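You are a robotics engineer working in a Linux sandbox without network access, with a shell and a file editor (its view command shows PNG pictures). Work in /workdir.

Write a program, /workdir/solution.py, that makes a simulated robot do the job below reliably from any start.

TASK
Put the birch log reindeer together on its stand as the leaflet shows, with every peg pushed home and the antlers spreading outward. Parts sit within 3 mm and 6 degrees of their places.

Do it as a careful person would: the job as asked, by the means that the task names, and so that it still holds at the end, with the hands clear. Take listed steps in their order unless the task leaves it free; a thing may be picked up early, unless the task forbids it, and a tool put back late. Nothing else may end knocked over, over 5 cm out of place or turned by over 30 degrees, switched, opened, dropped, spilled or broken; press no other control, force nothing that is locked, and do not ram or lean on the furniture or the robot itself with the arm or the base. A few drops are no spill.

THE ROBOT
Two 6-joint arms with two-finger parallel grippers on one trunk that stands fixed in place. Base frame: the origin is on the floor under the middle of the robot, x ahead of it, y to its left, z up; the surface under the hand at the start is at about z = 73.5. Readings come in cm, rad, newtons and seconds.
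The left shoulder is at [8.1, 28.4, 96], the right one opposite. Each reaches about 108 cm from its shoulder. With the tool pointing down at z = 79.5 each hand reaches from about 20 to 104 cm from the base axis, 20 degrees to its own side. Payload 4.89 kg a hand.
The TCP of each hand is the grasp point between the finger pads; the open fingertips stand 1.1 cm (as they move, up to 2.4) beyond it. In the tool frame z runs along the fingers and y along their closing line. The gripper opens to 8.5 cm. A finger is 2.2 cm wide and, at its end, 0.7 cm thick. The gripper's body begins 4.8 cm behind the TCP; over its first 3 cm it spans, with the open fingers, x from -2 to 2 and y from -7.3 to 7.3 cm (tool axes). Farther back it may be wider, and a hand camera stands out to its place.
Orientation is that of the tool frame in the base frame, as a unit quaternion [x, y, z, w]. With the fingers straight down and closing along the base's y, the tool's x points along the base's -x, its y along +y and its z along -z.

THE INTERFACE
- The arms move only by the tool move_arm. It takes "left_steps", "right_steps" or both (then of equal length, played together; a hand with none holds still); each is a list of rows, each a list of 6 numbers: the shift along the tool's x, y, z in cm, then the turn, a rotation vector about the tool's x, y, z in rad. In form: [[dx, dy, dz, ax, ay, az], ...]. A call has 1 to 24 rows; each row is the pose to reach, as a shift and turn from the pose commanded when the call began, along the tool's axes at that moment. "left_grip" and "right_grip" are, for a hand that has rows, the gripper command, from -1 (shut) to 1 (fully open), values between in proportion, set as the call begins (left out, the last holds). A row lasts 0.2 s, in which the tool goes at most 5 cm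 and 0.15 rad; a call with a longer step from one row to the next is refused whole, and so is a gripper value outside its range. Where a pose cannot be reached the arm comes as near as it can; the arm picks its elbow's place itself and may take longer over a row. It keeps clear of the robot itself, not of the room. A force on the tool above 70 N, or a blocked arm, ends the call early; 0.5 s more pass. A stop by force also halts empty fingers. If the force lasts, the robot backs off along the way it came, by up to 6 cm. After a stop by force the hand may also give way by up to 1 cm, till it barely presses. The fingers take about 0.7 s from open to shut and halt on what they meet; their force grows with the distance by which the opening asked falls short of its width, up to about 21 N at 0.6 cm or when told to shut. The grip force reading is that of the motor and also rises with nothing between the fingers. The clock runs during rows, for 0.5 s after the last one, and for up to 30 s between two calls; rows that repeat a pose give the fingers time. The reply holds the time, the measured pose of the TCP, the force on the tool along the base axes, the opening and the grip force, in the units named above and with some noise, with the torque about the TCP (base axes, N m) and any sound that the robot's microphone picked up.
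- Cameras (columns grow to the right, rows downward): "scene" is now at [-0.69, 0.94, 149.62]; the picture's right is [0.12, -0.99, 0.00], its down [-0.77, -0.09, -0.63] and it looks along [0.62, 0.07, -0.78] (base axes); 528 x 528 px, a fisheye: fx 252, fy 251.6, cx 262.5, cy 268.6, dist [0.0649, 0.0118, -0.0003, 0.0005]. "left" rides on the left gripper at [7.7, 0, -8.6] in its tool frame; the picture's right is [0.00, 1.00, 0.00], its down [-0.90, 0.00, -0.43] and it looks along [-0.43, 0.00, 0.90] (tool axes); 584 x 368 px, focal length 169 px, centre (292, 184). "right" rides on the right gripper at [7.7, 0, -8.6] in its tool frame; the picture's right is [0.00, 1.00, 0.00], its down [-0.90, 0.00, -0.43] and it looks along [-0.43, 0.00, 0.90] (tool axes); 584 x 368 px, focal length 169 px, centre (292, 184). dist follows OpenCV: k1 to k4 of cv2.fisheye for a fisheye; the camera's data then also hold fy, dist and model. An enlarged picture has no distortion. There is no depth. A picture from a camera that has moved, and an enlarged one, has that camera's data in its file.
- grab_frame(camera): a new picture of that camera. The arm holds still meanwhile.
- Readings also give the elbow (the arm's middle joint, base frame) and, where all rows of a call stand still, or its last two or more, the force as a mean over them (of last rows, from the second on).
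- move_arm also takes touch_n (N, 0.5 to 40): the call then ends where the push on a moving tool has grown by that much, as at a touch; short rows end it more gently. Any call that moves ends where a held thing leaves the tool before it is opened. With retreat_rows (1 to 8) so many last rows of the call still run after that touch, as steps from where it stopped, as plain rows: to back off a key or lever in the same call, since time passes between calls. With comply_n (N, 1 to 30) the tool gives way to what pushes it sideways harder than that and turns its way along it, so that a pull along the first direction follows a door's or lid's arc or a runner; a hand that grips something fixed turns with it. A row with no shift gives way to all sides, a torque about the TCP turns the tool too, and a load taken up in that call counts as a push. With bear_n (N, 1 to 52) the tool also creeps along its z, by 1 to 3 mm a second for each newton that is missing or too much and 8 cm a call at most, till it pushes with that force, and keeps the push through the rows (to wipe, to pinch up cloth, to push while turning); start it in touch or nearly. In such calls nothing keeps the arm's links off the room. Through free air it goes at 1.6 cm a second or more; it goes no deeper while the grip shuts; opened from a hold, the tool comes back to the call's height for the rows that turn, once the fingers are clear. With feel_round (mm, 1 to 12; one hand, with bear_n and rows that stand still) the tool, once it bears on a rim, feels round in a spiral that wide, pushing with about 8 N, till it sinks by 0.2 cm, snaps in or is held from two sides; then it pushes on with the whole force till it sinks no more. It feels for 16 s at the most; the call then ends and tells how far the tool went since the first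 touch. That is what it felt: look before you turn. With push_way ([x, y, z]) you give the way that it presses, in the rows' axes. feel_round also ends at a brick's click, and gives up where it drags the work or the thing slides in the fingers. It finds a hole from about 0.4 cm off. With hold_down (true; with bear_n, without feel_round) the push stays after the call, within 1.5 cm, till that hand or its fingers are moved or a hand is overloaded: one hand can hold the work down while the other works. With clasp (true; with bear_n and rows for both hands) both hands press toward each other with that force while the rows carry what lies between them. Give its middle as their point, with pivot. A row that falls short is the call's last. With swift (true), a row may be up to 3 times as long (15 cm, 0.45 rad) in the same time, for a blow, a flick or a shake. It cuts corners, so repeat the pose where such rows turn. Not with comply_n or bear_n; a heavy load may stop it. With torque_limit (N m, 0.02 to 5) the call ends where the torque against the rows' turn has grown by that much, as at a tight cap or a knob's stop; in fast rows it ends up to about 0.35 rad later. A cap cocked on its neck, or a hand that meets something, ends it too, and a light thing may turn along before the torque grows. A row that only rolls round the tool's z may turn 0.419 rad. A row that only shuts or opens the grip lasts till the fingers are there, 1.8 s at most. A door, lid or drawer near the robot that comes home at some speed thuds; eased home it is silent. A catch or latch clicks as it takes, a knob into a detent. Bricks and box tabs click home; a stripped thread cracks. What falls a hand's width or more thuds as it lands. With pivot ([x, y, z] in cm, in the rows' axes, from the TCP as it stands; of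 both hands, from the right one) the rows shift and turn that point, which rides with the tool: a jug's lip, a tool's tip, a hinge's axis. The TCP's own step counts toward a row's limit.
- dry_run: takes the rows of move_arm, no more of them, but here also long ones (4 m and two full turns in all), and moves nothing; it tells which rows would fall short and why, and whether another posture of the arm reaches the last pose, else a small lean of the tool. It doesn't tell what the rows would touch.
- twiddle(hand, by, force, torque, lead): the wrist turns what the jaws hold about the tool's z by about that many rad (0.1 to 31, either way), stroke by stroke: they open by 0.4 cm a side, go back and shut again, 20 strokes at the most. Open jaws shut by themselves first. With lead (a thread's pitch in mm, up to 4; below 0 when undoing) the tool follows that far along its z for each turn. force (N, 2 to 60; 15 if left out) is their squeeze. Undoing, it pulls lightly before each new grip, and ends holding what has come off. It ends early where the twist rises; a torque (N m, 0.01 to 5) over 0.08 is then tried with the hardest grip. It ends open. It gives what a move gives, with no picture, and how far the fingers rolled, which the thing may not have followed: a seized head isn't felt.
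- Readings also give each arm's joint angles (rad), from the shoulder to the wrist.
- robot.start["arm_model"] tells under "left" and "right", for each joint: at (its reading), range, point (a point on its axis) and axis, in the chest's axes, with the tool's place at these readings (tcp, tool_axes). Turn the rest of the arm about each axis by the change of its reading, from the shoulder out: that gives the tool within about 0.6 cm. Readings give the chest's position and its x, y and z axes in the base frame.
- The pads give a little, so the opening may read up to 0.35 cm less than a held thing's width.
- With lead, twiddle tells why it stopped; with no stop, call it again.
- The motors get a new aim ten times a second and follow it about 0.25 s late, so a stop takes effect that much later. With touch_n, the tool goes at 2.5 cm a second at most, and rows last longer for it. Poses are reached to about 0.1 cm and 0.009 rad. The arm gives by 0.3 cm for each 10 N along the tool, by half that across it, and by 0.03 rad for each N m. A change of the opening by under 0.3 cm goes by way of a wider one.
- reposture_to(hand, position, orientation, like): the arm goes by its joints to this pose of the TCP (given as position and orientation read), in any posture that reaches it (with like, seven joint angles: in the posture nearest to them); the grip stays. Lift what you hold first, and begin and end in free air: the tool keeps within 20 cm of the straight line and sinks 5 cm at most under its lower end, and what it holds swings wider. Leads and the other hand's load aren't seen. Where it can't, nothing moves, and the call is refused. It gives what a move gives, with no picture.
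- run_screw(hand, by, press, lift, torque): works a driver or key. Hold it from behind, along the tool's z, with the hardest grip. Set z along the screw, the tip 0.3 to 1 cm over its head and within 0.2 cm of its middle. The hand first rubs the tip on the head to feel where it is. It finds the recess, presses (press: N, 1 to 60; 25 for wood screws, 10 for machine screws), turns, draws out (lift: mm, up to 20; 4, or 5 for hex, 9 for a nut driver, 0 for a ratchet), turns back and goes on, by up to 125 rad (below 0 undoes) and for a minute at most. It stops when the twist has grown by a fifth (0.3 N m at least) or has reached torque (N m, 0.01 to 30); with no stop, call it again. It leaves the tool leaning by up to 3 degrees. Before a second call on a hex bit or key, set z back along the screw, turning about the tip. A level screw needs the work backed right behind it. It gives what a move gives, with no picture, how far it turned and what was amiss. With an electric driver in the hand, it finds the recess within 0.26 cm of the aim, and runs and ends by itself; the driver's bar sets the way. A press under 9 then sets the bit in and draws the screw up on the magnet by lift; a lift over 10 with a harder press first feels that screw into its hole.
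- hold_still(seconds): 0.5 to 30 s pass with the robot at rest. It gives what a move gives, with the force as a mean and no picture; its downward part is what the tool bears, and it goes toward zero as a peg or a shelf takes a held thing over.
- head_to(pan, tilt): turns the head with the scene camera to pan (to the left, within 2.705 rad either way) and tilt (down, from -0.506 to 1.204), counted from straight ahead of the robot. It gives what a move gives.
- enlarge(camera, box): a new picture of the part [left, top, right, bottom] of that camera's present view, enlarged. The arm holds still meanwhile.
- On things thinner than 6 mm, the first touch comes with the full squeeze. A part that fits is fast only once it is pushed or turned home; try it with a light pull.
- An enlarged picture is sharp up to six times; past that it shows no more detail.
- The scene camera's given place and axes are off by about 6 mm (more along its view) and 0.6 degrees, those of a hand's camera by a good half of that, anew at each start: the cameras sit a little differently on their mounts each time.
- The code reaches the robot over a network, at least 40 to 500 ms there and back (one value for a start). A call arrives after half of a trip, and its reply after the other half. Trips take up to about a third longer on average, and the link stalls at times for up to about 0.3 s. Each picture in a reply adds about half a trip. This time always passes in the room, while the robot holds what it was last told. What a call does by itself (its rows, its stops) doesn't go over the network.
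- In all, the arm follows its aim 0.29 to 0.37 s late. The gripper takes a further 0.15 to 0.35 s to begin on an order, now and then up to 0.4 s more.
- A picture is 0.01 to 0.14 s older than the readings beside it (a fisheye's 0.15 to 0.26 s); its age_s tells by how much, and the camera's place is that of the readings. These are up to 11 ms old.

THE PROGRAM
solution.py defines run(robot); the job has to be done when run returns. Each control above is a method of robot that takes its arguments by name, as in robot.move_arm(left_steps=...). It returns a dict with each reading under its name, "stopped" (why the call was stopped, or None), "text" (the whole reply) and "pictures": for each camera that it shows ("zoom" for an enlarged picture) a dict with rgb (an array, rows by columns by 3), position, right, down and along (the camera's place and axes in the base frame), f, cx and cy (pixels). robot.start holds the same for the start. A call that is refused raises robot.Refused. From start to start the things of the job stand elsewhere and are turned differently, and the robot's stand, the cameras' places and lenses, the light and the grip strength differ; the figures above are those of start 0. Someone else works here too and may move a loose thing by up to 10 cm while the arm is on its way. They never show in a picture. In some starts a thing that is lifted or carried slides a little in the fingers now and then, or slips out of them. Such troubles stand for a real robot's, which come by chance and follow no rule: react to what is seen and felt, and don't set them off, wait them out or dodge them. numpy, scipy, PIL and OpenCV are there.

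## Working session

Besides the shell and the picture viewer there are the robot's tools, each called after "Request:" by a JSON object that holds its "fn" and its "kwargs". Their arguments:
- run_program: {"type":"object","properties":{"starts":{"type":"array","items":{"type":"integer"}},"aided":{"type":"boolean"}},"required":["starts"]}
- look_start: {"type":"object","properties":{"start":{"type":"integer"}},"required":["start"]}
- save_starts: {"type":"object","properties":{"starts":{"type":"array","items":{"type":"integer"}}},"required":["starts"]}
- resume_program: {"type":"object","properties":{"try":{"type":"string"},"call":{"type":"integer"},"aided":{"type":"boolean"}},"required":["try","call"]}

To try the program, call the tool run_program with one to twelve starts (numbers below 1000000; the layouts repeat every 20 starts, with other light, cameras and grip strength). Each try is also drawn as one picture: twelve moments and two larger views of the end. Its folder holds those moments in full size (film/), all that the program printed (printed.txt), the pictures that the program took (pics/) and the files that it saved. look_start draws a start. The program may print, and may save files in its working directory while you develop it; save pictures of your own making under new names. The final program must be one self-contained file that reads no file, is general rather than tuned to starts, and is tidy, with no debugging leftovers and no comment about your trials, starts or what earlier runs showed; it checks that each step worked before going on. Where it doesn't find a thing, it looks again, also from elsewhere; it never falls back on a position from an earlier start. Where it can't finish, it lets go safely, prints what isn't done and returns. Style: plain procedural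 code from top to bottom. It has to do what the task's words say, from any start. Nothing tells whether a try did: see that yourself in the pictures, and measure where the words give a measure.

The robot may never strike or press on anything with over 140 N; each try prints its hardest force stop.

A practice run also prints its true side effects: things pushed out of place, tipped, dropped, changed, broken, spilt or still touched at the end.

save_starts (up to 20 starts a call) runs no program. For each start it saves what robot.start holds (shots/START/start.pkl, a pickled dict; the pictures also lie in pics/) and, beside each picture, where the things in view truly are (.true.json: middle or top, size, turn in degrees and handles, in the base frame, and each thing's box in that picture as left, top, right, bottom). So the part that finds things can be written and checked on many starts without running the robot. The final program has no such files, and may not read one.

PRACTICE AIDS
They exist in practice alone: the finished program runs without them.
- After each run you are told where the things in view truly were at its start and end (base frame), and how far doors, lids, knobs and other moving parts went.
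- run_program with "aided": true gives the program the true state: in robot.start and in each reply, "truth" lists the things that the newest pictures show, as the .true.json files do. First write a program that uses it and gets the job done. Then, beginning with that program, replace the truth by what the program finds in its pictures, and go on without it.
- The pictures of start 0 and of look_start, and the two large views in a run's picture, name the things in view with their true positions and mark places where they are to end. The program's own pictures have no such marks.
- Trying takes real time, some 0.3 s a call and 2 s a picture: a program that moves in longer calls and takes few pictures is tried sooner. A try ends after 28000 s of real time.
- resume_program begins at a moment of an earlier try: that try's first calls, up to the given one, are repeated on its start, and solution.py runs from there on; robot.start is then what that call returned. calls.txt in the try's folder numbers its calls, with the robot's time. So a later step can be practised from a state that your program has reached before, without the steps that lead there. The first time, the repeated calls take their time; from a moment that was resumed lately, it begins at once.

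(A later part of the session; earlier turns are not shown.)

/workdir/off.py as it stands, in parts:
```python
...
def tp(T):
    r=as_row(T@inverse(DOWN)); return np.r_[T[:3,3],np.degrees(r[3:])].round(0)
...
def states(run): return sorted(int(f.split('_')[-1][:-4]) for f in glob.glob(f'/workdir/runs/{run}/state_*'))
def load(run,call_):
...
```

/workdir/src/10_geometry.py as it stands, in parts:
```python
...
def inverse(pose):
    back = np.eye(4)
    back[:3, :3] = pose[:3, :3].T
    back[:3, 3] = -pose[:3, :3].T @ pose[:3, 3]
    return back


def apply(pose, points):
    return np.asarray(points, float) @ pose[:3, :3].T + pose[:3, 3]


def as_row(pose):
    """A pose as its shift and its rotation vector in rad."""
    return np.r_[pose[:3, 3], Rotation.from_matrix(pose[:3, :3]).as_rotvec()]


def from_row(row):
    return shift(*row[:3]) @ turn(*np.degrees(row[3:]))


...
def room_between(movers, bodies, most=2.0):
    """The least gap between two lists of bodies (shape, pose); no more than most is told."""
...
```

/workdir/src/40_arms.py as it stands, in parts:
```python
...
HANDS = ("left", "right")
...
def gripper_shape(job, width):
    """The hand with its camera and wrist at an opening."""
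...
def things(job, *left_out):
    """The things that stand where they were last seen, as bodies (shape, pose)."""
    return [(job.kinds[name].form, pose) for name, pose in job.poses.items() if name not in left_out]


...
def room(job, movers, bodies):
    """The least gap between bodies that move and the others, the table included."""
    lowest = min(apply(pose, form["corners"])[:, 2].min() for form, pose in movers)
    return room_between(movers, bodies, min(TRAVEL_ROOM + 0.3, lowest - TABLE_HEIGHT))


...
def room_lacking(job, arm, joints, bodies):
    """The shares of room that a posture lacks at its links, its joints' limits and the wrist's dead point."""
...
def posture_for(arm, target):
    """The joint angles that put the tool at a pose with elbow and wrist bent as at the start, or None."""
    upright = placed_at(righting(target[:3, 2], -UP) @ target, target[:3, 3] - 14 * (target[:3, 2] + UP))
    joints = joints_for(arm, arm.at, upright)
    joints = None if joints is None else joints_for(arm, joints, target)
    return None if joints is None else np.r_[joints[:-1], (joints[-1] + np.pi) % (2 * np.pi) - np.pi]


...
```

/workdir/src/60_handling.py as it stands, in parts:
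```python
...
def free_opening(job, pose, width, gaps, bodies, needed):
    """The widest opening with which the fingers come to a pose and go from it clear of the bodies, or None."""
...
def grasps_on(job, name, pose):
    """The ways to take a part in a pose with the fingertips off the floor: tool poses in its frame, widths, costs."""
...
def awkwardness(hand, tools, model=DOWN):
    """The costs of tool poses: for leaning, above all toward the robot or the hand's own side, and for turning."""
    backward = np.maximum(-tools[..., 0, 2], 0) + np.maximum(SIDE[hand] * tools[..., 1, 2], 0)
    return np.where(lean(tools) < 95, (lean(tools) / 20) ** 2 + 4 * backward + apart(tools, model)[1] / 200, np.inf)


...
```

```bash
cd /workdir && cat src/70_run.py; cat drop.py; cat debug_tail.py
```

```text
# ---------------------------------------------------------------- the job

MOST_TRIES = 16


def new_job(robot):
    """All that is known and done so far."""
    sorts = kit()
    steps = {name: SimpleNamespace(sort=sort, host=host, seat=seat, home=home)
             for name, sort, host, seat, home in leaflet_steps()}
    return SimpleNamespace(
        robot=robot, reading=robot.start, settled=None, grippers={},
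        arms={hand: read_arm(robot.start, hand) for hand in HANDS},
        mounts={hand: shift(*CAMERA_PLACE) @ CAMERA_AXES for hand in HANDS}, head=None, head_error=np.eye(4),
        steps=steps, kinds={**sorts, **{name: sorts[step.sort] for name, step in steps.items()}},
        poses={}, held=None, mounted=[], fallen=set(), shaken=False)


def survey(job):
    """Finds all things on the board and calibrates the hand cameras."""
    for tries_left in (2, 1, 0):
        try:
            for hand in HANDS:
                slide(job, hand, placed_at(tool_pose(job, hand), [*tool_pose(job, hand)[:2, 3], 110]), 3.0)
                park(job, hand)
            find_fixtures(job)
            calibrate(job)
            measure_fixtures(job)
            break
        except Trouble as trouble:
            if not tries_left:
                raise
            print(f"Setback: {trouble}.")
    job.poses.update({name: home_of(job, name) for name, step in job.steps.items() if step.home is not None})
    find_loose_parts(job)


def mount(job, name):
    """Takes a part, pushes it into its place and checks that it stays there. One that lies badly is only turned over."""
    view = close_in_on(job, name)
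    plan = approach(job, name, seat_of(job, name) @ job.kinds[name].alike)
    if not plan:
        return turn_over(job, name, view)
    pick(job, name, plan, view)
    job.shaken = True
    push_home(job, lambda: seat_of(job, name), job.steps[name].host)
    let_go(job)
    if not sits_right(job, name):
        job.fallen.add(name)
        raise Trouble(f"the {name} does not sit right")
    job.mounted.append(name)
    job.shaken = len(job.mounted) == len(job.steps)


def inspect(job):
    """Looks the reindeer over from the top down. A part that carries one which is home is home too."""
    borne = set()
    for name in reversed(list(job.mounted)):
        if name not in borne:
            seat = seat_of(job, name)
            watch(job, "left", seat, [(job.kinds[name].form, seat)], [])
            watch(job, "right", seat, [(job.kinds[name].form, seat)], [], (tool_pose(job, "left") @ job.mounts["left"])[:3, 3])
            if not sits_right(job, name):
                print(f"The {name} is no longer home.")
                job.mounted.remove(name)
                job.fallen.add(name)
                continue
        borne.update([other for other in job.steps if job.steps[other].sort == "leg"] if name == "body" else [job.steps[name].host])
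    job.shaken = False


def recover(job):
    """Frees the hands after a setback and sees where the loose parts are now."""
    try:
        if job.held:
            put_back(job)
        withdraw(job)
        find_loose_parts(job)
    except Trouble as trouble:
        print(f"After that, {trouble}.")


def assemble(job):
    """Mounts the parts in the leaflet's order, and looks the work over after a setback and at the end."""
    furthest, tries = 0, 0
    while job.shaken or len(job.mounted) < len(job.steps):
        furthest, tries = (len(job.mounted), 1) if len(job.mounted) > furthest else (furthest, tries + 1)
        if tries > MOST_TRIES:
            raise Trouble("the work does not get any further")
        try:
            if job.shaken:
                inspect(job)
            else:
                mount(job, next(name for name in job.steps if name not in job.mounted))
        except Trouble as trouble:
            print(f"Setback: {trouble}.")
            recover(job)


def run(robot):
    job = new_job(robot)
    try:
        survey(job)
        assemble(job)
    except Trouble as trouble:
        print(f"Stopping: {trouble}.")
    try:
        withdraw(job)
    except Trouble as trouble:
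        print(f"The hands are not both parked: {trouble}.")
    missing = [name for name in job.steps if name not in job.mounted]
    print("Not done: " + ", ".join(missing) + "." if missing else "The reindeer is complete.")
_DROP.update(leg=0.15, body=0.3, neck=0.5, head=0.3, antler=0.45, nose=0.6)


# ======== development only
import pickle as _pk, time as _tm, traceback as _tb
np.set_printoptions(precision=2, suppress=True, linewidth=200)
_D = dict(job=None, log=open("log.txt", "w"), n=0, views=[], fits=[], t0=_tm.time(), calls=0)
def _log(*a):
    j = _D["job"]
    print("%6.1f %5.0f #%d" % (j.reading["t"] if j else 0, _tm.time() - _D["t0"], _D["calls"]), *a, file=_D["log"], flush=True)
def _p(T):
    if T is None: return None
    r = as_row(T); return np.r_[r[:3], np.degrees(r[3:])]
def _tp(T): return _p(placed_at(T @ inverse(DOWN), T[:3, 3]))
def _wrap(name, before=None, after=None):
    f = globals()[name]
    def g(*a, **k):
        if before: before(*a, **k)
        try: r = f(*a, **k)
        except Trouble as e:
            if not hasattr(e, "told"): _log("  !!", name, e)
            e.told = 1; raise
        if after: after(r, *a, **k)
        return r
    globals()[name] = g
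def _after_call(r, job, control, **k):
    _D["calls"] += 1
    if _tm.time() - _D["t0"] > _D.get("cap", 4300): raise RuntimeError("time cap")
    if control == "move_arm":
        h = "left" if "left_steps" in k else "right"
        _log("   move", h, len(k[h + "_steps"]), {x: k[x] for x in k if "steps" not in x}, _tp(tool_pose(job, h)), "F", r[h + "_force"], "w", r[h + "_gripper_width"], "STOP " + str(r["stopped"]) if r["stopped"] else "", [l for l in r["text"].split("\n") if "sound" in l or "heard" in l or "short" in l] or "")
    if control == "dry_run" and "fall short" in r["text"]: _log("   dry", r["text"][:260].replace("\n", " "))
    if "truth" in r: _D["truth"] = r["truth"]
def _after_picture(v, job, camera, points=None):
    v["id"] = len(_D["views"])
    _D["views"].append(dict({k: x for k, x in v.items() if k not in ("image", "hiders")}, cam=camera, jpg=cv2.imencode(".jpg", v["image"].clip(0, 255).astype(np.uint8), [cv2.IMWRITE_JPEG_QUALITY, 97])[1],
        hands=[(opening(job, h), tool_pose(job, h)) for h in HANDS], poses=dict(job.poses), truth=_D.pop("truth", None)))
    _log("   pic", v["id"], camera, "f", round(v["f"]))
def _name(form): return next((n for n, k in _D["job"].kinds.items() if k.form is form), "hole")
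def _after_fit(r, form, guess, views, spread, slack=0.3):
    if _D.get("inner"): return
    _note(r, form, guess, views)
def _note(r, form, guess, views):
    n = _name(form)
    if n == "hole": return
    _D["fits"].append(dict(name=n, pose=r[0], guess=guess, score=r[1], views=[(v["id"], v["carrier"]) for v in views]))
    _log("   fit%d" % (len(_D["fits"]) - 1), n, [v["id"] for v in views], "%.2f" % r[1], _p(views[0]["carrier"] @ r[0]), "d", np.r_[change_between(guess, r[0])[:3], np.degrees(change_between(guess, r[0])[3:])])
def _after_best(r, form, guesses, views, *a):
    _D["inner"] = False; _note(r, form, guesses[0], views)
def _before_rec(*a, **k): _D["inner"] = True
def _after_rec(r, job, name, view, point, **k):
    _D["inner"] = False
    if r[0] is None: _log("   rec none", name, view["id"], point)
    else: _note(r, job.kinds[name].form, placed_at(r[0], point), [view])
_wrap("recognise", before=_before_rec, after=_after_rec)
def _save(job, name):
    st = {k: getattr(job, k) for k in vars(job) if k not in ("robot", "reading", "settled", "kinds", "grippers", "steps")}
    st["cams"] = {c: dict(p, rgb=np.zeros(p["rgb"].shape[:2] + (0,), np.uint8)) for c, p in job.robot.start["pictures"].items()}
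    _pk.dump(st, open("state_%d.pkl" % _D["calls"], "wb"))
_wrap("mount", before=_save)
def _tr(name):
    return [(t["centre"], t["yaw"], t["tilt"]) for t in (_D["views"][-1]["truth"] or []) if name in t["name"]]
_wrap("new_job", after=lambda r, robot: _D.update(job=r))
_wrap("call", after=_after_call)
_wrap("picture", after=_after_picture)
_wrap("fit", after=_after_fit)
_wrap("best_fit", before=lambda *a: _D.update(inner=True), after=_after_best)
_wrap("least_squares", after=lambda r, *a, **k: _log("calib", r.x * np.r_[[1, 1, 1, 57, 57, 57] * 2, 1, 1, 1, 57], "rms", r.fun[:-12].std().round(2), np.abs(r.fun[:-12]).reshape(-1, 8).max(1)))
for _n in ("mount", "pick", "push_home", "let_go", "seek", "seek_with", "watch", "park", "look_down_on", "close_in_on", "set_down", "put_back", "inspect", "turn_over", "recover", "withdraw", "nudge", "lower_and_let_go"):
    if _n in globals(): _wrap(_n, before=(lambda n: lambda job, *a, **k: _log(n, *[x for x in a if isinstance(x, str)]))(_n))
_wrap("sits_right", after=lambda r, job, name: name in job.poses and _log("sits", name, r, _p(inverse(seat_of(job, name)) @ job.poses[name]), "plan", _p(inverse(planned_pose(job, name)) @ job.poses[name])))
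_wrap("approach", after=lambda r, job, name, *a: _log("plan", name, r and "%s w%.2f open %.1f lean %.0f %.0f cost %.1f" % (r.hand, r.width, r.wide, lean(job.poses[name] @ r.grasp), lean(r.end @ r.grasp), r.cost)))
_DROP = {}
def _carry(job, ends, offset, _f=carry_to):
    rng = _D.setdefault("rng", np.random.default_rng(int(abs(job.robot.start["left_position"][0] * 1e3 + job.robot.start["right_position"][1] * 1e5))))
    name, done = job.held.name, _D.setdefault("dropped", [])
    if done.count(name) or rng.random() >= _DROP.get(job.steps[name].sort, 0): return _f(job, ends, offset)
    def dropping(job, hand, poses):
        k = int(rng.random() * len(poses))
        if k: follow(job, hand, poses[:k])
        _log("FORCED DROP", name, k, len(poses)); done.append(name)
        follow(job, hand, poses[k:k + 5], **{hand + "_grip": min(1, 2 * (job.held.width + 1.2) / WIDEST - 1)})
        set_opening(job, hand, 0); check_hold(job)
    keep = take_way; globals()["take_way"] = dropping
    try: return _f(job, ends, offset)
    finally: globals()["take_way"] = keep
carry_to = _carry
_wrap("carry_to")
_run = run
def run(robot):
    if "_STATE" in globals():
        def resumed(job):
            st = _pk.loads(__import__("base64").b64decode(_STATE)); _D["calls"] = _CALL
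            class R:
                start = dict(robot.start, pictures=st.pop("cams"))
                def __getattr__(s, k): return getattr(robot, k)
            vars(job).update(st); job.robot = R(); job.reading = robot.hold_still(seconds=0.5)
        globals().update(survey=resumed, read_arm=lambda *a: None)
    try: _run(robot)
    except Exception: _tb.print_exc()
    finally:
        _log("end"); _pk.dump(dict(views=_D["views"], fits=_D["fits"]), open("dbg.pkl", "wb"))
```

```bash
cd /workdir && ls; cat sm fl lg; ls runs 2>/dev/null | tail; grep -n "mount nose" -A75 */024_start38/log.txt 2>/dev/null | tail -90 | cut -c1-220
```

```text
__pycache__
base.py
build.sh
cal0.py
cal1.py
cal2.py
cal_start0.pkl
debug_tail.py
dev.py
dev2.py
drop.py
ed.py
exp.py
fl
geo.py
geo1.py
geo2.py
geo3.py
geo4.py
geo5.py
lay.py
lg
mont.py
ms.py
off.py
pics
res.sh
runs
see.py
shots
shp.py
sm
solution.py
src
src_022
src_old
start0
t1.py
t10.py
t11.py
t12.py
t13.py
t14.py
t15.py
t16.py
t17.py
t18.py
t19.py
t2.py
t20.py
t21.py
t22.py
t23.py
t24.py
t25.py
t3.py
t4.py
t5.py
t6.py
t7.py
t8.py
t9.py
#!/bin/bash
for r in /workdir/runs/$1*; do echo $(basename $r) $(grep -c ' sits .* True' $r/log.txt) ok; grep -h '!!\| sits .* False\|end$' $r/log.txt | sed 's/  */ /g; s/\[ /[/g; s/ \]/]/g; s/ plan.*//' | cut -c1-170; done
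#!/bin/bash
# fl RUN FROMCALL TOCALL
awk -v a=$2 -v b=$3 '{n=substr($3,2)+0; if(n>=a&&n<=b) print}' /workdir/runs/$1/log.txt | grep -v " pic \| park \|'touch_n': 3}" | sed 's/  */ /g; s/\[ /[/g; s/ \]/]/g; s/^ //; s/STOP stopped in row \([0-9]*\) ([a-z ]*):\(.\{22\}\).*/STOP \1\2/; s/ F \[[^]]*\]//; s/-0\. /0 /g; s/0\. /0 /g' | cut -d' ' -f3- | cut -c1-150
#!/bin/bash
# lg RUN [from-pattern] [all]
f=/workdir/runs/$1/log.txt
if [ -n "$3" ]; then g=' pic '; else g=' pic \| move \| park '; fi
sed -n "/${2:-.}/,\$p" $f | grep -v "$g" | sed 's/  */ /g; s/\[ /[/g; s/ \]/]/g' | cut -c1-200
024_start32
024_start33
024_start34
024_start35
024_start36
024_start37
024_start38
024_start39
024_start40
024_start42
730- 853.3  1838 #572    pic 149 left f 357
731- 853.3  1840 #573    pic 150 right f 388
732- 853.3  1842 #573    fit148 head [149, 150] 0.74 [ 47.46  -0.14  88.96   0.25   0.18 -89.48] d [ 0.07  0.04 -0.    0.35 -0.03 -0.23]
733- 853.3  1844 #573    fit149 antler [149, 150] 0.72 [  46.84   -1.77   92.26    7.06   -1.1  -179.17] d [-0.01  0.    0.01 -0.6  -4.51 -0.06]
734- 853.3  1844 #573 sits second antler True [ 0.01 -0.    0.01  0.66  4.5  -0.06] plan [-0.05 -0.02 -0.    0.66  4.5  -0.06]
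735- 853.3  1844 #573 watch left
736- 857.5  1849 #575    move left 3 {} [ 46.13  21.16 102.17  -0.11   0.34  -0.11] F [-0.6, -0.7, 0.2] w 0.0  
737- 857.5  1849 #575 watch right
738- 859.3  1852 #577    move right 2 {} [ 53.02 -21.11  97.12  -0.12   0.46  20.04] F [-0.7, -0.4, -0.4] w 2.21  
739- 860.3  1855 #579    pic 151 left f 489
740- 860.3  1856 #580    pic 152 right f 322
741- 860.3  1859 #580    fit150 head [151, 152] 0.78 [ 47.46  -0.12  88.96   0.23   0.1  -89.35] d [ 0.08  0.06 -0.    0.29 -0.07 -0.1 ]
742- 860.3  1862 #580    fit151 antler [151, 152] 0.68 [48.13 -1.73 92.27 -1.24  4.36  0.54] d [ 0.03  0.01  0.02 -1.19  4.37 -0.21]
743- 860.3  1862 #580 sits first antler True [ 0.03  0.01  0.02 -1.14  4.38 -0.21] plan [ 0.1   0.05  0.01 -1.14  4.38 -0.21]
744: 860.3  1862 #580 mount nose
745- 860.3  1862 #580 close_in_on nose
746- 860.3  1862 #580 park right
747- 865.6  1868 #582    move right 10 {} [ 45.92 -45.14 109.09   0.23  -0.11  -0.11] F [0.7, -0.4, -0.2] w 2.21  
748- 865.6  1868 #582 look_down_on left nose
749- 868.4  1873 #584    move left 6 {} [50.54 22.29 85.99 -0.11  0.   -0.11] F [0.8, 0.1, -0.5] w 0.0  
750- 869.4  1875 #586    pic 153 left f 1006
751- 869.4  1882 #586    fit152 nose [153] 0.89 [ 49.74  22.66  74.99  66.78 -34.57   4.84] d [ 0.12  0.43 -0.19  0.    0.    0.  ]
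752- 869.4  1883 #586 park right
753- 874.1  1887 #587    move left 1 {'left_grip': -0.05882352941176472} [50.51 22.27 86.01  0.   -0.23 -0.11] F [-1.1, 0.3, -0.5] w 4.01  
754- 876.8  1890 #589    move left 9 {} [49.93 23.05 82.33 -8.62 12.99 65.43] F [0.8, 0.2, 0.6] w 4.01  
755- 876.8  1890 #589 plan nose left w1.80 open 4.0 lean 15 0 cost 2.1
756- 876.8  1890 #589 pick nose
757- 877.9  1892 #591    pic 154 left f 888
758- 877.9  1893 #591    fit153 nose [153, 154] 0.87 [ 49.72  22.67  75.06  66.58 -34.45   4.15] d [-0.02  0.01  0.07 -0.03  0.46 -0.5 ]
759- 877.9  1893 #591    fit154 nose [154] 0.89 [ 49.73  22.68  75.06  66.51 -34.58   3.96] d [ 0.    0.01 -0.    0.   -0.   -0.23]
760- 881.5  1896 #592    move left 8 {'touch_n': 5} [49.49 21.88 77.47 -8.13 13.47 64.91] F [-0.5, -0.5, -0.5] w 4.01  
761- 882.5  1898 #594    pic 155 left f 609
762- 882.5  1900 #594    fit155 nose [153, 155] 0.82 [ 49.73  22.67  75.05  67.08 -34.28   4.51] d [ 0.    0.   -0.01  0.35 -0.09  0.49]
763- 882.5  1900 #594    fit156 nose [155] 0.79 [ 49.73  22.69  75.05  67.06 -34.3    4.48] d [ 0.    0.01 -0.    0.    0.   -0.04]
764- 884.8  1902 #595    move left 1 {'left_grip': -1.0} [49.49 21.88 77.47 -8.12 13.46 64.5 ] F [0.3, -0.2, -0.3] w 1.79  
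765- 886.5  1904 #596    move left 4 {'touch_n': 10} [49.36 21.96 79.58 -8.12 13.46 64.5 ] F [0.6, -0.7, -0.2] w 1.79  
766- 886.5  1904 #596 push_home head
767- 891.7  1911 #598    move left 20 {} [ 47.42   7.91  92.34  -0.38  -0.13 -88.87] F [-0.7, 0.7, 0.0] w 1.79  
768- 891.7  1911 #598 watch right
769- 897.5  1921 #600    move right 17 {} [ 28.99  -1.9   95.64  -0.24   0.12 -59.84] F [0.0, -0.5, 1.3] w 2.21  
770- 898.6  1924 #602    pic 156 left f 560
771- 898.6  1926 #603    pic 157 right f 683
772- 898.6  1927 #603    fit157 nose [156, 157] 0.78 [  47.35    6.57   90.54  -35.22 -111.08 -112.66] d [ 0.15 -0.08 -0.09  0.27 -0.35  5.55]
773- 898.6  1934 #603    fit158 head [156, 157] 0.84 [ 47.46  -0.15  88.94  -0.17  -0.08 -89.71] d [ 0.07  0.03 -0.02 -0.09  0.06 -0.46]
774- 903.3  1940 #604    move left 1 {} [ 47.31   7.04  92.23   0.5   -0.13 -83.68] F [0.4, -0.4, 0.0] w 1.79  
775- 904.4  1942 #606    pic 158 left f 565
776- 904.4  1944 #607    pic 159 right f 725
777- 904.4  1945 #607    fit159 nose [158, 159] 0.77 [  47.38    5.72   90.44  -28.96 -109.88 -110.19] d [ 0.01 -0.   -0.    0.27  0.37  0.21]
778- 904.4  1950 #607    fit160 head [158, 159] 0.81 [ 47.44  -0.14  88.95  -0.04  -0.03 -89.78] d [ 0.05  0.04 -0.01  0.03  0.01 -0.53]
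779- 909.9  1955 #608    move left 5 {'touch_n': 3} [ 47.4    5.98  92.16   0.13  -0.5  -83.19] F [-0.1, 0.5, 0.1] w 1.79  
780- 910.9  1957 #609    move left 1 {'touch_n': 3} [ 47.39   5.86  92.18   0.5   -0.13 -83.68] F [0.3, 0.2, 0.3] w 1.79  
781- 911.8  1958 #610    move left 1 {'touch_n': 3} [ 47.21   6.05  92.14   0.5   -1.   -83.51] F [1.3, -0.8, 0.4] w 1.79  
782- 912.7  1959 #611    move left 1 {'touch_n': 3} [ 47.42   5.94  92.26   0.13  -0.5  -83.19] F [0.5, -0.4, -0.4] w 1.79  
783- 914.6  1963 #612    move left 6 {'touch_n': 2.0} [ 47.33   5.27  92.23   0.13  -0.5  -83.1 ] F [-0.9, -0.6, -0.1] w 1.79  
784- 915.7  1968 #614    pic 160 left f 657
785- 915.7  1969 #615    pic 161 right f 865
786- 915.7  1971 #615    fit161 nose [160, 161] 0.82 [  47.43    3.94   90.45  -28.42 -110.19 -109.06] d [-0.    0.01 -0.    0.22 -0.07 -0.33]
787- 915.7  1978 #615    fit162 head [160, 161] 0.85 [ 47.46  -0.16  88.95   0.33   0.41 -89.7 ] d [ 0.07  0.02 -0.01  0.55  0.07 -0.45]
788- 921.5  1994 #616    move left 6 {'touch_n': 2.0} [ 47.36   4.72  92.19   0.13  -0.5  -83.1 ] F [0.3, 0.0, 0.3] w 1.79  
789- 922.5  1996 #618    pic 162 left f 689
790- 922.5  1997 #619    pic 163 right f 900
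791- 922.5  2002 #619    fit163 head [162, 163] 0.88 [ 47.48  -0.16  88.92  -0.11   0.12 -89.77] d [ 0.09  0.02 -0.03  0.08  0.16 -0.51]
792- 927.7  2012 #620    move left 6 {'touch_n': 2.0} [ 47.37   4.01  92.3    0.13  -0.5  -83.19] F [-0.9, 0.2, -0.3] w 1.79  
793- 928.7  2017 #622    pic 164 left f 758
794- 928.7  2018 #623    pic 165 right f 996
795- 928.7  2025 #623    fit164 head [164, 165] 0.87 [ 47.45  -0.35  88.97   1.19   0.92 -90.46] d [ 0.06 -0.17  0.01  1.41 -0.15 -1.21]
796- 928.7  2025 #623 let_go
797- 934.1  2043 #624    move left 1 {'left_grip': -0.43529411764705883} [ 47.37   4.01  92.29   0.13  -0.5  -83.19] F [0.0, 1.0, 0.1] w 2.38  
798- 937.2  2052 #625    move left 9 {'touch_n': 5} [ 47.29   4.04  97.63   0.13  -0.5  -83.1 ] F [-0.1, 0.5, 0.1] w 2.38  
799- 938.3  2054 #627    pic 166 left f 767
800- 938.3  2055 #628    pic 167 right f 690
801- 938.3  2057 #628    fit165 head [166, 167] 0.77 [ 47.37  -0.23  88.96  -0.59  -0.09 -84.5 ] d [-0.02 -0.05 -0.   -0.37  0.34  4.75]
802- 938.3  2059 #628    fit166 nose [166, 167] 0.75 [ 47.06   2.87  90.33 -68.78 -69.7  -68.7 ] d [-0.02  0.01 -0.06 -0.   -0.    0.  ]
803- 938.3  2059 #628 sits nose True [-0.06 -0.02  0.01  0.   -0.    0.  ] plan [-0.08 -0.29 -0.04  0.   -0.    0.  ]
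804- 938.3  2059 #628 inspect
805- 938.3  2059 #628 watch left
806- 943.2  2066 #630    move left 7 {} [ 58.51  19.57  95.55   0.35   0.23 -40.24] F [0.1, 0.1, -0.5] w 2.38  
807- 943.2  2066 #630 watch right
808- 945.0  2069 #632    move right 3 {} [ 27.1    1.45  95.34   0.25  -0.25 -80.18] F [-0.5, -1.1, -0.7] w 2.21  
809- 946.1  2072 #634    pic 168 left f 628
810- 946.1  2073 #635    pic 169 right f 654
811- 946.1  2075 #635    fit167 head [168, 169] 0.76 [ 47.39  -0.22  88.96  -0.21  -0.33 -84.28] d [-0.   -0.04 -0.   -0.27 -0.07  4.97]
812- 946.1  2075 #635    fit168 nose [168, 169] 0.71 [ 47.08   2.88  90.34 -68.78 -69.7  -68.7 ] d [ 0.    0.   -0.06 -0.   -0.   -0.  ]
813- 946.1  2075 #635 sits nose True [-0.06  0.    0.   -0.   -0.   -0.  ] plan [-0.08 -0.27 -0.04 -0.   -0.   -0.  ]
814- 946.1  2075 #635 watch left
815- 949.9  2079 #637    move left 3 {} [ 52.77  20.43 102.28  -0.35   0.   -20.15] F [-0.4, -0.2, -0.4] w 2.38  
816- 949.9  2079 #637 watch right
817- 954.1  2084 #639    move right 13 {} [  56.66  -22.82  101.95   -0.49    0.49 -159.85] F [0.1, -0.7, 0.0] w 2.21  
818- 955.2  2087 #641    pic 170 left f 385
819- 955.2  2088 #642    pic 171 right f 526
```

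```bash
cd /workdir && cat off.py t19.py t20.py see.py ed.py res.sh
```

```text
exec(open('/workdir/dev2.py').read())
class FakeRobot:
    class Refused(Exception): pass
    def dry_run(s,**k): return dict(text='ok')
    def move_arm(s,**k):
        job=s.job
        for h in HANDS:
            if h+'_steps' in k:
                T0=tool_pose(job,h)
                for row in k[h+'_steps']: set_hand(job,h,T0@from_row(np.array(row)))
                if h+'_grip' in k: job.reading[h+'_gripper_width']=(k[h+'_grip']+1)/2*8.5
        return dict(job.reading,stopped=None)
def fromtp(v):
    return placed_at(turn(*v[3:])@DOWN,v[:3])
def tp(T):
    r=as_row(T@inverse(DOWN)); return np.r_[T[:3,3],np.degrees(r[3:])].round(0)
def set_hand(job,hand,T,w=None,via=None):
    arm=job.arms[hand]; j=np.array(job.reading.get(hand+'_joint angles',arm.at))
    a=arm_posture(arm,j)[0]
    for p in leg_of_way(a,T,6,.3):
        k=joints_for(arm,j,p)
        if k is not None: j=k
    job.reading[hand+'_joint angles']=j; job.reading[hand+'_position']=T[:3,3]; job.reading[hand+'_orientation']=Rotation.from_matrix(T[:3,:3]).as_quat()
    if w is not None: job.reading[hand+'_gripper_width']=w
_K=kit(); kit=lambda:_K; _G={}
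def states(run): return sorted(int(f.split('_')[-1][:-4]) for f in glob.glob(f'/workdir/runs/{run}/state_*'))
def load(run,call_):
    st=pickle.load(open(f'/workdir/runs/{run}/state_{call_}.pkl','rb'))
    r=FakeRobot(); r.start=dict(pictures=st.pop('cams'))
    global read_arm
    ra=read_arm; read_arm=lambda *a:None
    job=new_job(r); read_arm=ra; r.job=job
    vars(job).update(st); job.reading={}; job.grippers=_G
    for h in HANDS: set_hand(job,h,arm_posture(job.arms[h],job.arms[h].at)[0],3)
    return job
exec(open('/workdir/off.py').read())
rng=np.random.default_rng(int(sys.argv[1])); N=int(sys.argv[2]); names=sys.argv[3].split(',')
def fake_pick(job,name,plan,view=None):
    set_hand(job,plan.hand,job.poses[name]@plan.grasp,plan.width)
    job.held=SimpleNamespace(hand=plan.hand,name=name,width=plan.width,pose=inverse(plan.grasp)); holder=seat_it_is_in(job,name); del job.poses[name]
    notes.append(f"{plan.hand[0]} w{plan.width} lean {lean(tool_pose(job,plan.hand)):.0f}")
    if holder is not None: slide(job, plan.hand, shift(*holder[:3, 2] * (job.kinds[name].peg + HOVER)) @ tool_pose(job, plan.hand))
    hand=plan.hand; headroom = room(job, hand_bodies(job, hand, shift(z=2.3) @ tool_pose(job, hand)), things(job)) > CLOSE_ROOM
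    slide(job,plan.hand,shift(z=2.3 if headroom else 0.7)@tool_pose(job,plan.hand))
def fake_push(job,seat,host=None):
    held=job.held; sort=job.kinds[held.name]; hand=held.hand
    alike = sort.alike[carry_to(job, seat() @ sort.alike, seat()[:3,2] * (sort.peg + HOVER + 0.7))]
    own_hand, load_ = hand_bodies(job, hand)
    watch(job, OTHER[hand], seat(), [load_] + ([(job.kinds[host].form, job.poses[host])] if host else []), [own_hand],(tool_pose(job, hand) @ job.mounts[hand])[:3, 3])
    set_hand(job,hand,seat()@alike@inverse(held.pose)); notes.append(f"-> {'seat' if host else 'holder'} {lean(tool_pose(job,hand)):.0f};")
def fake_lower(job,most):
    set_hand(job,job.held.hand,shift(z=-2.5)@tool_pose(job,job.held.hand)); notes.append(f"-> rest {-(tool_pose(job,job.held.hand)@job.held.pose)[2,:3].round(1)} {lean(tool_pose(job,job.held.hand)):.0f};"); let_go(job)
def fake_close(job,name):
    hand=nearer_hand(job.poses[name][:3,3]); park(job,OTHER[hand])
    if not look_down_on(job,hand,apply(job.poses[name],job.kinds[name].middle),11.0,name): raise Trouble('no look')
pick,push_home,lower_and_let_go,close_in_on=fake_pick,fake_push,fake_lower,fake_close
sits_right=lambda *a:True
import os
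ONLY=eval(os.environ.get('ONLY','[]'))
if ONLY:
  def way_is_free(job, hand, legs):
    arm, joints = job.arms[hand], np.array(job.reading[hand + "_joint angles"])
    bodies = things(job) + hand_bodies(job, OTHER[hand])
    lacking = room_lacking(job, arm, joints, bodies)
    allowed = lacking + 0.1 * (lacking > 0)
    for k,(start, end, via, needed) in enumerate(legs):
        for pose in leg_of_way(start, end, 2.0, 0.15, via):
            joints = joints_for(arm, joints, pose)
            if joints is None: why.append(f'{k}ik'); return False
            l=room_lacking(job, arm, joints, bodies)
            if np.any(l > allowed):
                L=link_points(arm,joints)
                why.append(f'{k}'+['link:'+','.join(n for n,b in zip([*job.poses,'other'],bodies) if link_room(job,L,[b])<link_room(job,L,[]))+('T' if L[:,2].min()<82.5 else ''),'lim','dead'][np.argmax(l-allowed)]); return False
            if room(job, hand_bodies(job, hand, pose), bodies) < needed: why.append(f'{k}room:'+','.join(n for n,b in zip([*job.poses,'other'],bodies) if room_between(hand_bodies(job,hand,pose),[b])<needed)); return False
    return True
  _fw=find_way; said=set()
  def find_way(job,hand,target,onward=None):
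    global why; why=[]
    r=_fw(job,hand,target,onward)
    m=f"   noway {hand} {tp(tool_pose(job,hand))} {tp(target)} {' '.join(why)}"
    if r is None and m not in said and len(said)<14: print(m); said.add(m)
    return r
order=[s[0] for s in leaflet_steps()]
for n in range(N):
    name=names[n%len(names)]; run='022_start%d'%rng.choice([6,7,8,10]); job=load(run,states(run)[order.index(name)])
    sort=job.kinds[name]; B=job.poses['board']
    if len(sys.argv)<5:
      while True:
        p=apply(B,[rng.uniform(-25,5) if name in('body','head','nose') else rng.uniform(-5,30),rng.uniform(-12,12),0]); p[2]=floor_under(job,p)
        rest=sort.rests[rng.integers(2 if 'antler' in name else 1 if name=='nose' else len(sort.rests))]
        T=shift(*p)@turn(z=rng.uniform(0,360))@rest
        if room_between([(sort.form,shift(z=0.3)@T)],things(job,name))>0.1: break
      job.poses[name]=T; job.fallen.add(name)
    T=job.poses[name]
    if ONLY and n not in ONLY: continue
    notes=[f"#{n} {name} {apply(inverse(B),apply(T,sort.middle))[:2].round(0)} down {-T[2,:3].round(1)}:"]; t=time.time()
    try:
        for k in range(4):
            mount(job,name)
            if name in job.mounted: break
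        else: notes.append('LOOP')
        withdraw(job)
    except Trouble as e: notes.append('FAIL '+str(e))
    print(' '.join(notes).replace('  ',' '),f'{time.time()-t:.0f}s',flush=True)
src=open('/workdir/t19.py').read().split("    notes=[")[0]
exec(src+"""
    for hand in HANDS:
        g,w,c=grasps_on(job,name,T); others=things(job,name); S=T@g
        print(name,hand,len(g),sorted(set(w)))
        for i in np.argsort(c+awkwardness(hand,S))[:14]:
            print('  ',w[i],tp(S[i]),round(room(job,[(gripper_shape(job,w[i]),S[i])],others),2),free_opening(job,S[i],w[i],(1.1,.7,.35),others,.1),round(room_between([(gripper_shape(job, w[i] + 0.5), S[i])], [(sort.form, T)]),2),in_reach(job,hand,S[i],others))
        break
""")
# see.py run_dir "fit ids" [scale]   |  see.py run_dir v "view ids"
exec(open('/workdir/dev2.py').read())
D=pickle.load(open(f'/workdir/runs/{sys.argv[1]}/dbg.pkl','rb'))
class J: grippers={}
K=kit(); ST={s[0]:s[1] for s in leaflet_steps()}
def form(n): return K[ST.get(n,n)].form
def view(i,carrier=np.eye(4),name=None):
    v=dict(D['views'][i]); v['image']=cv2.imdecode(v['jpg'],1).astype(np.float32); v['carrier']=carrier
    v['hiders']=[(gripper_shape(J,w),T) for w,T in v['hands']]+[(form(n),T) for n,T in v['poses'].items() if name and ST.get(n,n)!=name]
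    return v
if __name__=='__main__' and len(sys.argv)>2:
    ims=[]
    if sys.argv[2]=='v':
        for i in eval(sys.argv[3]): ims.append(draw(view(i),[],float(sys.argv[4]) if len(sys.argv)>4 else .7,False,str(i)))
    else:
        for k in eval(sys.argv[2]):
            f=D['fits'][k]
            for i,c in f['views']: ims.append(draw(view(i,c,f['name']),[(K[f['name']].form,f['pose'])],float(sys.argv[3]) if len(sys.argv)>3 else 1,True,'f%d v%d %.2f'%(k,i,f['score'])))
    sheet(ims)
def sub(f,*pairs):
    f='/workdir/src/'+[x for x in __import__('os').listdir('/workdir/src') if x.startswith(str(f))][0]
    s=open(f).read()
    for a,b in zip(pairs[::2],pairs[1::2]):
        assert s.count(a)==1,(f,s.count(a),a)
        s=s.replace(a,b)
    open(f,'w').write(s)
#!/bin/bash
cd /workdir
python -c "
import base64;print('_CALL=$2\n_STATE=',base64.b64encode(open('runs/$1/state_$2.pkl','rb').read()))" > /tmp/state.py
./build.sh /tmp/state.py
```

```bash
cd /workdir && cat t14.py; python t14.py 023 2>&1 | cut -c1-200 | tail -30; for r in runs/023* runs/024*; do echo $(basename $r) $(grep -A1 ' let_go' $r/log.txt | grep move | tail -1 | sed 's/.* w //') $(grep 'fit[0-9]* head' $r/log.txt | tail -1 | sed 's/.* d //'); done
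```

```text
import pickle,glob,sys,numpy as np
np.set_printoptions(precision=2,suppress=True,linewidth=200)
for r in sys.argv[1:]:
    D=pickle.load(open('runs/'+r+'/dbg.pkl','rb'))
    out=[];prev=None
    for v in D['views']:
        T={t['name'].split()[-1]:t for t in v['truth'] or []}
        if 'head' in T and T['head']['centre'][2]>89 and T['head']['centre'][2]<91.2:
            h=T['head']; n=T.get('nose'); na=sum(t['name']=='antler' and t['centre'][2]>94 and t['centre'][2]<95.1 for t in v['truth'])
            s=f"{h['centre']} y{h['yaw']:.0f} t{h['tilt']} a{na}"+(f" N{n['centre']} t{n['tilt']}" if n and n['centre'][2]>89 else '')
            if s!=prev and v['cam']=='right': out.append(f"v{v['id']} "+s); prev=s
    print(r);print('\n'.join(out))
Traceback (most recent call last):
  File "/workdir/t14.py", line 4, in <module>
    D=pickle.load(open('runs/'+r+'/dbg.pkl','rb'))
                  ~~~~^^^^^^^^^^^^^^^^^^^^^^^^^^^
FileNotFoundError: [Errno 2] No such file or directory: 'runs/023/dbg.pkl'
023_start20
023_start21 3.34 [ 0.12 0.31 -0. 0.21 -0.58 0.07]
023_start22 3.16 [-0.35 -0.11 -1.7 0. 0. 0. ]
023_start23 3.41 [-0.11 0.11 -0.05 -0.59 -0.38 -0.45]
023_start24 3.44 [ 0.13 -0.04 -0. 0.53 0.55 -1.28]
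023_start25 3.43 [ 0.19 -0.14 -0. 0.36 0.35 -0.9 ]
023_start26 3.34 [-0. 0.02 -0.03 -0.23 -0.36 0.23]
023_start27 3.38 [-0.03 0.05 -0. 0.57 -0.32 0.03]
023_start28 3.38 [-0.05 0.07 -0. 0.83 0.43 -0.33]
023_start29 3.44 [ 0.15 -0.03 -0.07 -0.8 0.68 -1.03]
023_start30 3.43 [ 0.13 0.21 -0.08 -0.86 -0.11 0.54]
023_start31 3.4 [-0.01 0.08 -0. -0.26 -0.01 0.52]
024_start32 [ 0.69 0.37 -1.7 0. 0. 0. ]
024_start33 3.43 [ 0.03 -0.15 0. -0.62 0.01 1.01]
024_start34 7.09 [-1.57 0.79 -1.7 0. 0. 0. ]
024_start35 3.23 [-1.39 0.33 -1.7 0. 0. 0. ]
024_start36 3.45 [ 0.03 0.27 -0.09 -0.93 -0.52 -0.82]
024_start37 3.35 [ 0.03 0.25 -0.15 -1.72 -0.4 -0.03]
024_start38 2.38 [ 0.01 -0.02 -0. 0.06 -0.06 5.13]
024_start39 [ 0.53 -0.23 -1.7 0. 0. 0. ]
024_start40 3.46 [ 0.14 0.16 -0.06 -0.78 0.05 -0.36]
024_start42 7.08 [-0.05 -0.09 -1.7 0. 0. 0. ]
```

```bash
cd /workdir && ./sm 024 | cut -c1-150 | awk '{k=$0; sub(/^[^!s]*/,"",k); if(k!=p) print; p=k}' | head -120
```

```text
024_start32 0 ok
 150.7 246 #99 !! carry_to the leg 1 has left the fingers
 409.2 825 #260 !! close_in_on the leg 1 is nowhere to be seen
2034.5 4302 #1162 end
024_start33 21 ok
 335.9 540 #252 !! carry_to the body has left the fingers
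 466.6 807 #342 !! carry_to the neck has left the fingers
 580.6 1036 #412 !! carry_to the head has left the fingers
 805.7 1591 #550 !! carry_to the nose has left the fingers
 950.6 1916 #640 end
024_start34 10 ok
 326.7 514 #247 !! carry_to the body has left the fingers
 459.4 778 #337 !! carry_to the neck has left the fingers
 528.1 940 #382 !! pick the fingers did not get round the neck: it has moved
 951.6 1880 #635 end
024_start35 7 ok
 424.7 687 #263 !! push_home the body has left the fingers
 426.9 695 #265 !! park the left hand did not get to its place: stopped in row 5 (left hand): the held thing left the tool; the commanded pose is now 
 535.0 1003 #299 sits leg 2 False [0.01 -0.03 0.02 2.57 0.63 2.36]
 946.3 2100 #499 !! close_in_on the leg 2 is nowhere to be seen
2105.9 4302 #1083 end
024_start36 14 ok
 469.8 746 #317 !! carry_to the neck has left the fingers
 930.4 1825 #597 end
024_start37 15 ok
 506.2 824 #315 !! carry_to the head has left the fingers
 633.1 1079 #384 !! carry_to the first antler has left the fingers
1008.3 2063 #563 end
024_start38 21 ok
 178.0 289 #139 !! carry_to the leg 2 has left the fingers
 386.4 626 #291 !! carry_to the body has left the fingers
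 592.0 1040 #420 !! carry_to the head has left the fingers
 840.3 1810 #562 !! carry_to the nose has left the fingers
 979.5 2124 #654 end
024_start39 0 ok
 150.5 247 #97 !! carry_to the leg 1 has left the fingers
 173.2 326 #112 !! turn_over there is no way to take the leg 1
 930.4 2453 #317 end
024_start40 21 ok
 210.2 309 #134 !! carry_to the leg 2 has left the fingers
 400.7 593 #248 !! carry_to the leg 4 has left the fingers
 636.4 1036 #382 !! carry_to the neck has left the fingers
 783.9 1411 #455 !! carry_to the head has left the fingers
1045.4 1985 #601 !! carry_to the nose has left the fingers
1246.0 2374 #709 end
024_start42 6 ok
 141.3 226 #101 !! carry_to the leg 1 has left the fingers
 516.3 881 #330 !! carry_to the neck has left the fingers
 731.3 1450 #451 !! close_in_on the neck is nowhere to be seen
2272.1 4301 #1360 end
```

```bash
cd /workdir && cat > t26.py <<'EOF'
exec(open('/workdir/off.py').read())
run=sys.argv[1]; print(states(run))
job=load(run,int(sys.argv[2])); name=sys.argv[3]
sort=job.kinds[name]; T=job.poses[name]; B=job.poses['board']
print(apply(inverse(B),apply(T,sort.middle)), (inverse(B)@T)[:3,2], as_row(inverse(B)@job.poses['leaflet']))
for hand in HANDS:
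    g,w,c=grasps_on(job,name,T); others=things(job,name); S=T@g
    print(name,hand,len(g),sorted(set(w)))
    n=0
    for r,i in enumerate(np.argsort(c+awkwardness(hand,S))):
        fo=free_opening(job,S[i],w[i],(1.1,.7,.35),others,.1)
        if r<6 or fo:
            j=posture_for(job.arms[hand],S[i])
            print('  ',r,w[i],tp(S[i]),round(room(job,[(gripper_shape(job,w[i]),S[i])],others),2),fo,round(room_between([(gripper_shape(job, w[i] + 0.5), S[i])], [(sort.form, T)]),2),j is not None and room_lacking(job,job.arms[hand],j,others))
            n+=1
        if n>25: break
EOF
ls runs/024_start39/state_*; ./fl 024_start39 95 115; python see.py 024_start39 v "[26,27,28]" 0.8 2>&1 | tail -3
```

```text
runs/024_start39/state_107.pkl
runs/024_start39/state_122.pkl
runs/024_start39/state_137.pkl
runs/024_start39/state_152.pkl
runs/024_start39/state_167.pkl
runs/024_start39/state_182.pkl
runs/024_start39/state_197.pkl
runs/024_start39/state_212.pkl
runs/024_start39/state_227.pkl
runs/024_start39/state_242.pkl
runs/024_start39/state_257.pkl
runs/024_start39/state_272.pkl
runs/024_start39/state_287.pkl
runs/024_start39/state_302.pkl
runs/024_start39/state_80.pkl
#95 move right 4 {'touch_n': 10} [49.34 -17.51 86.78 -0.34 -0.46 -0.46] w 1.62 
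#95 push_home stand
#97 move right 8 {} [43.85 3.67 85.61 -0.23 0 -0.] w 0.0 STOP 8 the held thing left t
#97 !! carry_to the leg 1 has left the fingers
#97 recover
#97 withdraw
#99 move right 17 {} [45.95 -39.9 109. -0.23 0 -0.] w 0.0 
#99 seek_with leg 1 scene
#101 fit26 leg [26] 0.68 [57.35 -8.22 75.15 -20.54 -120.25 -116.76] d [0.04 -3.1 -0.07 0 0 0.]
#101 seek_with body scene
#103 fit27 body [28] 0.80 [49.08 30.44 74.38 0 0 31.37] d [-0.55 0.11 -2.15 0 0 0.]
#103 seek_with neck scene
#105 fit28 neck [30] 0.73 [54.63 8.21 75.38 0 0 6.49] d [0.39 0.05 -1.25 0 0 0.]
#105 seek_with head scene
#107 fit29 head [32] 0.83 [27.8 19.31 74.38 0 0 -8.47] d [0.53 -0.23 -1.7 0 0 0.]
#107 inspect
#107 mount leg 1
#107 close_in_on leg 1
#107 look_down_on right leg 1
#109 move right 15 {} [58.58 -5.31 86.2 0.23 0 0.] w 0.0 
#111 fit30 leg [33] 0.76 [57.24 -2.24 75.2 88.37 -14.37 14.01] d [-0.19 2.98 0.15 0 0 0.]
#112 fit31 neck [34] 0.71 [54.61 8.19 75.38 0 0 6.19] d [-0.02 -0.02 0 0 0 -0.3]
#112 plan leg 1 None
#112 turn_over leg 1
#112 plan leg 1 None
#112 plan leg 1 None
#112 !! turn_over there is no way to take the leg 1
#112 recover
#112 withdraw
#114 move right 15 {} [45.95 -39.8 108.95 0.23 0 0.] w 0.0 
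#114 seek_with leg 1 scene
```

```bash
cd /workdir && cat > t26.py <<'EOF'
exec(open('/workdir/off.py').read())
run=sys.argv[1]
job=load(run,int(sys.argv[2])); name=sys.argv[3]
if len(sys.argv)>4: job.poses[name]=from_row(np.r_[eval(sys.argv[4])[:3],np.radians(eval(sys.argv[4])[3:])])
sort=job.kinds[name]; T=job.poses[name]; B=job.poses['board']
print(apply(inverse(B),apply(T,sort.middle)), (inverse(B)@T)[:3,2], as_row(inverse(B)@job.poses['leaflet']))
for hand in HANDS:
    g,w,c=grasps_on(job,name,T); others=things(job,name); S=T@g
    print(name,hand,len(g),sorted(set(w)))
    n=0
    for r,i in enumerate(np.argsort(c+awkwardness(hand,S))):
        fo=free_opening(job,S[i],w[i],(1.1,.7,.35),others,.1)
        if r<4 or fo:
            j=posture_for(job.arms[hand],S[i])
            print('  ',r,w[i],tp(S[i]),round(room(job,[(gripper_shape(job,w[i]),S[i])],others),2),fo,round(room_between([(gripper_shape(job, w[i] + 0.5), S[i])], [(sort.form, T)]),2),j is not None and room_lacking(job,job.arms[hand],j,others))
            n+=1
        if n>15: break
EOF
python t26.py 024_start39 107 "leg 1" "[57.24,-2.24,75.2,88.37,-14.37,14.01]"; python see.py 024_start39 v "[25,33]" 1.0
```

```text
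[ 5.272 14.686  0.857] [ 1.    -0.007  0.013] [ 0.048 16.178  0.     0.     0.     0.   ]
leg 1 left 322 [np.float64(1.6)]
   0 1.6 [57. -7. 77. -3. -2. 90.] -0.22 None 0.26 [0. 0. 0.]
   1 1.6 [ 57.  -7.  77.   2.  -3. -90.] -0.22 None 0.26 [0. 0. 0.]
   2 1.6 [57. -3. 77. -3. -2. 90.] -0.24 None 0.26 [0. 0. 0.]
   3 1.6 [ 57.  -3.  77.   2.  -3. -90.] -0.24 None 0.26 [0. 0. 0.]
leg 1 right 322 [np.float64(1.6)]
   0 1.6 [57. -7. 77. -3. -2. 90.] -0.22 None 0.26 [0. 0. 0.]
   1 1.6 [ 57.  -7.  77.   2.  -3. -90.] -0.22 None 0.26 [0. 0. 0.]
   2 1.6 [57. -3. 77. -3. -2. 90.] -0.24 None 0.26 [0. 0. 0.]
   3 1.6 [ 57.  -3.  77.   2.  -3. -90.] -0.24 None 0.26 [0. 0. 0.]
```

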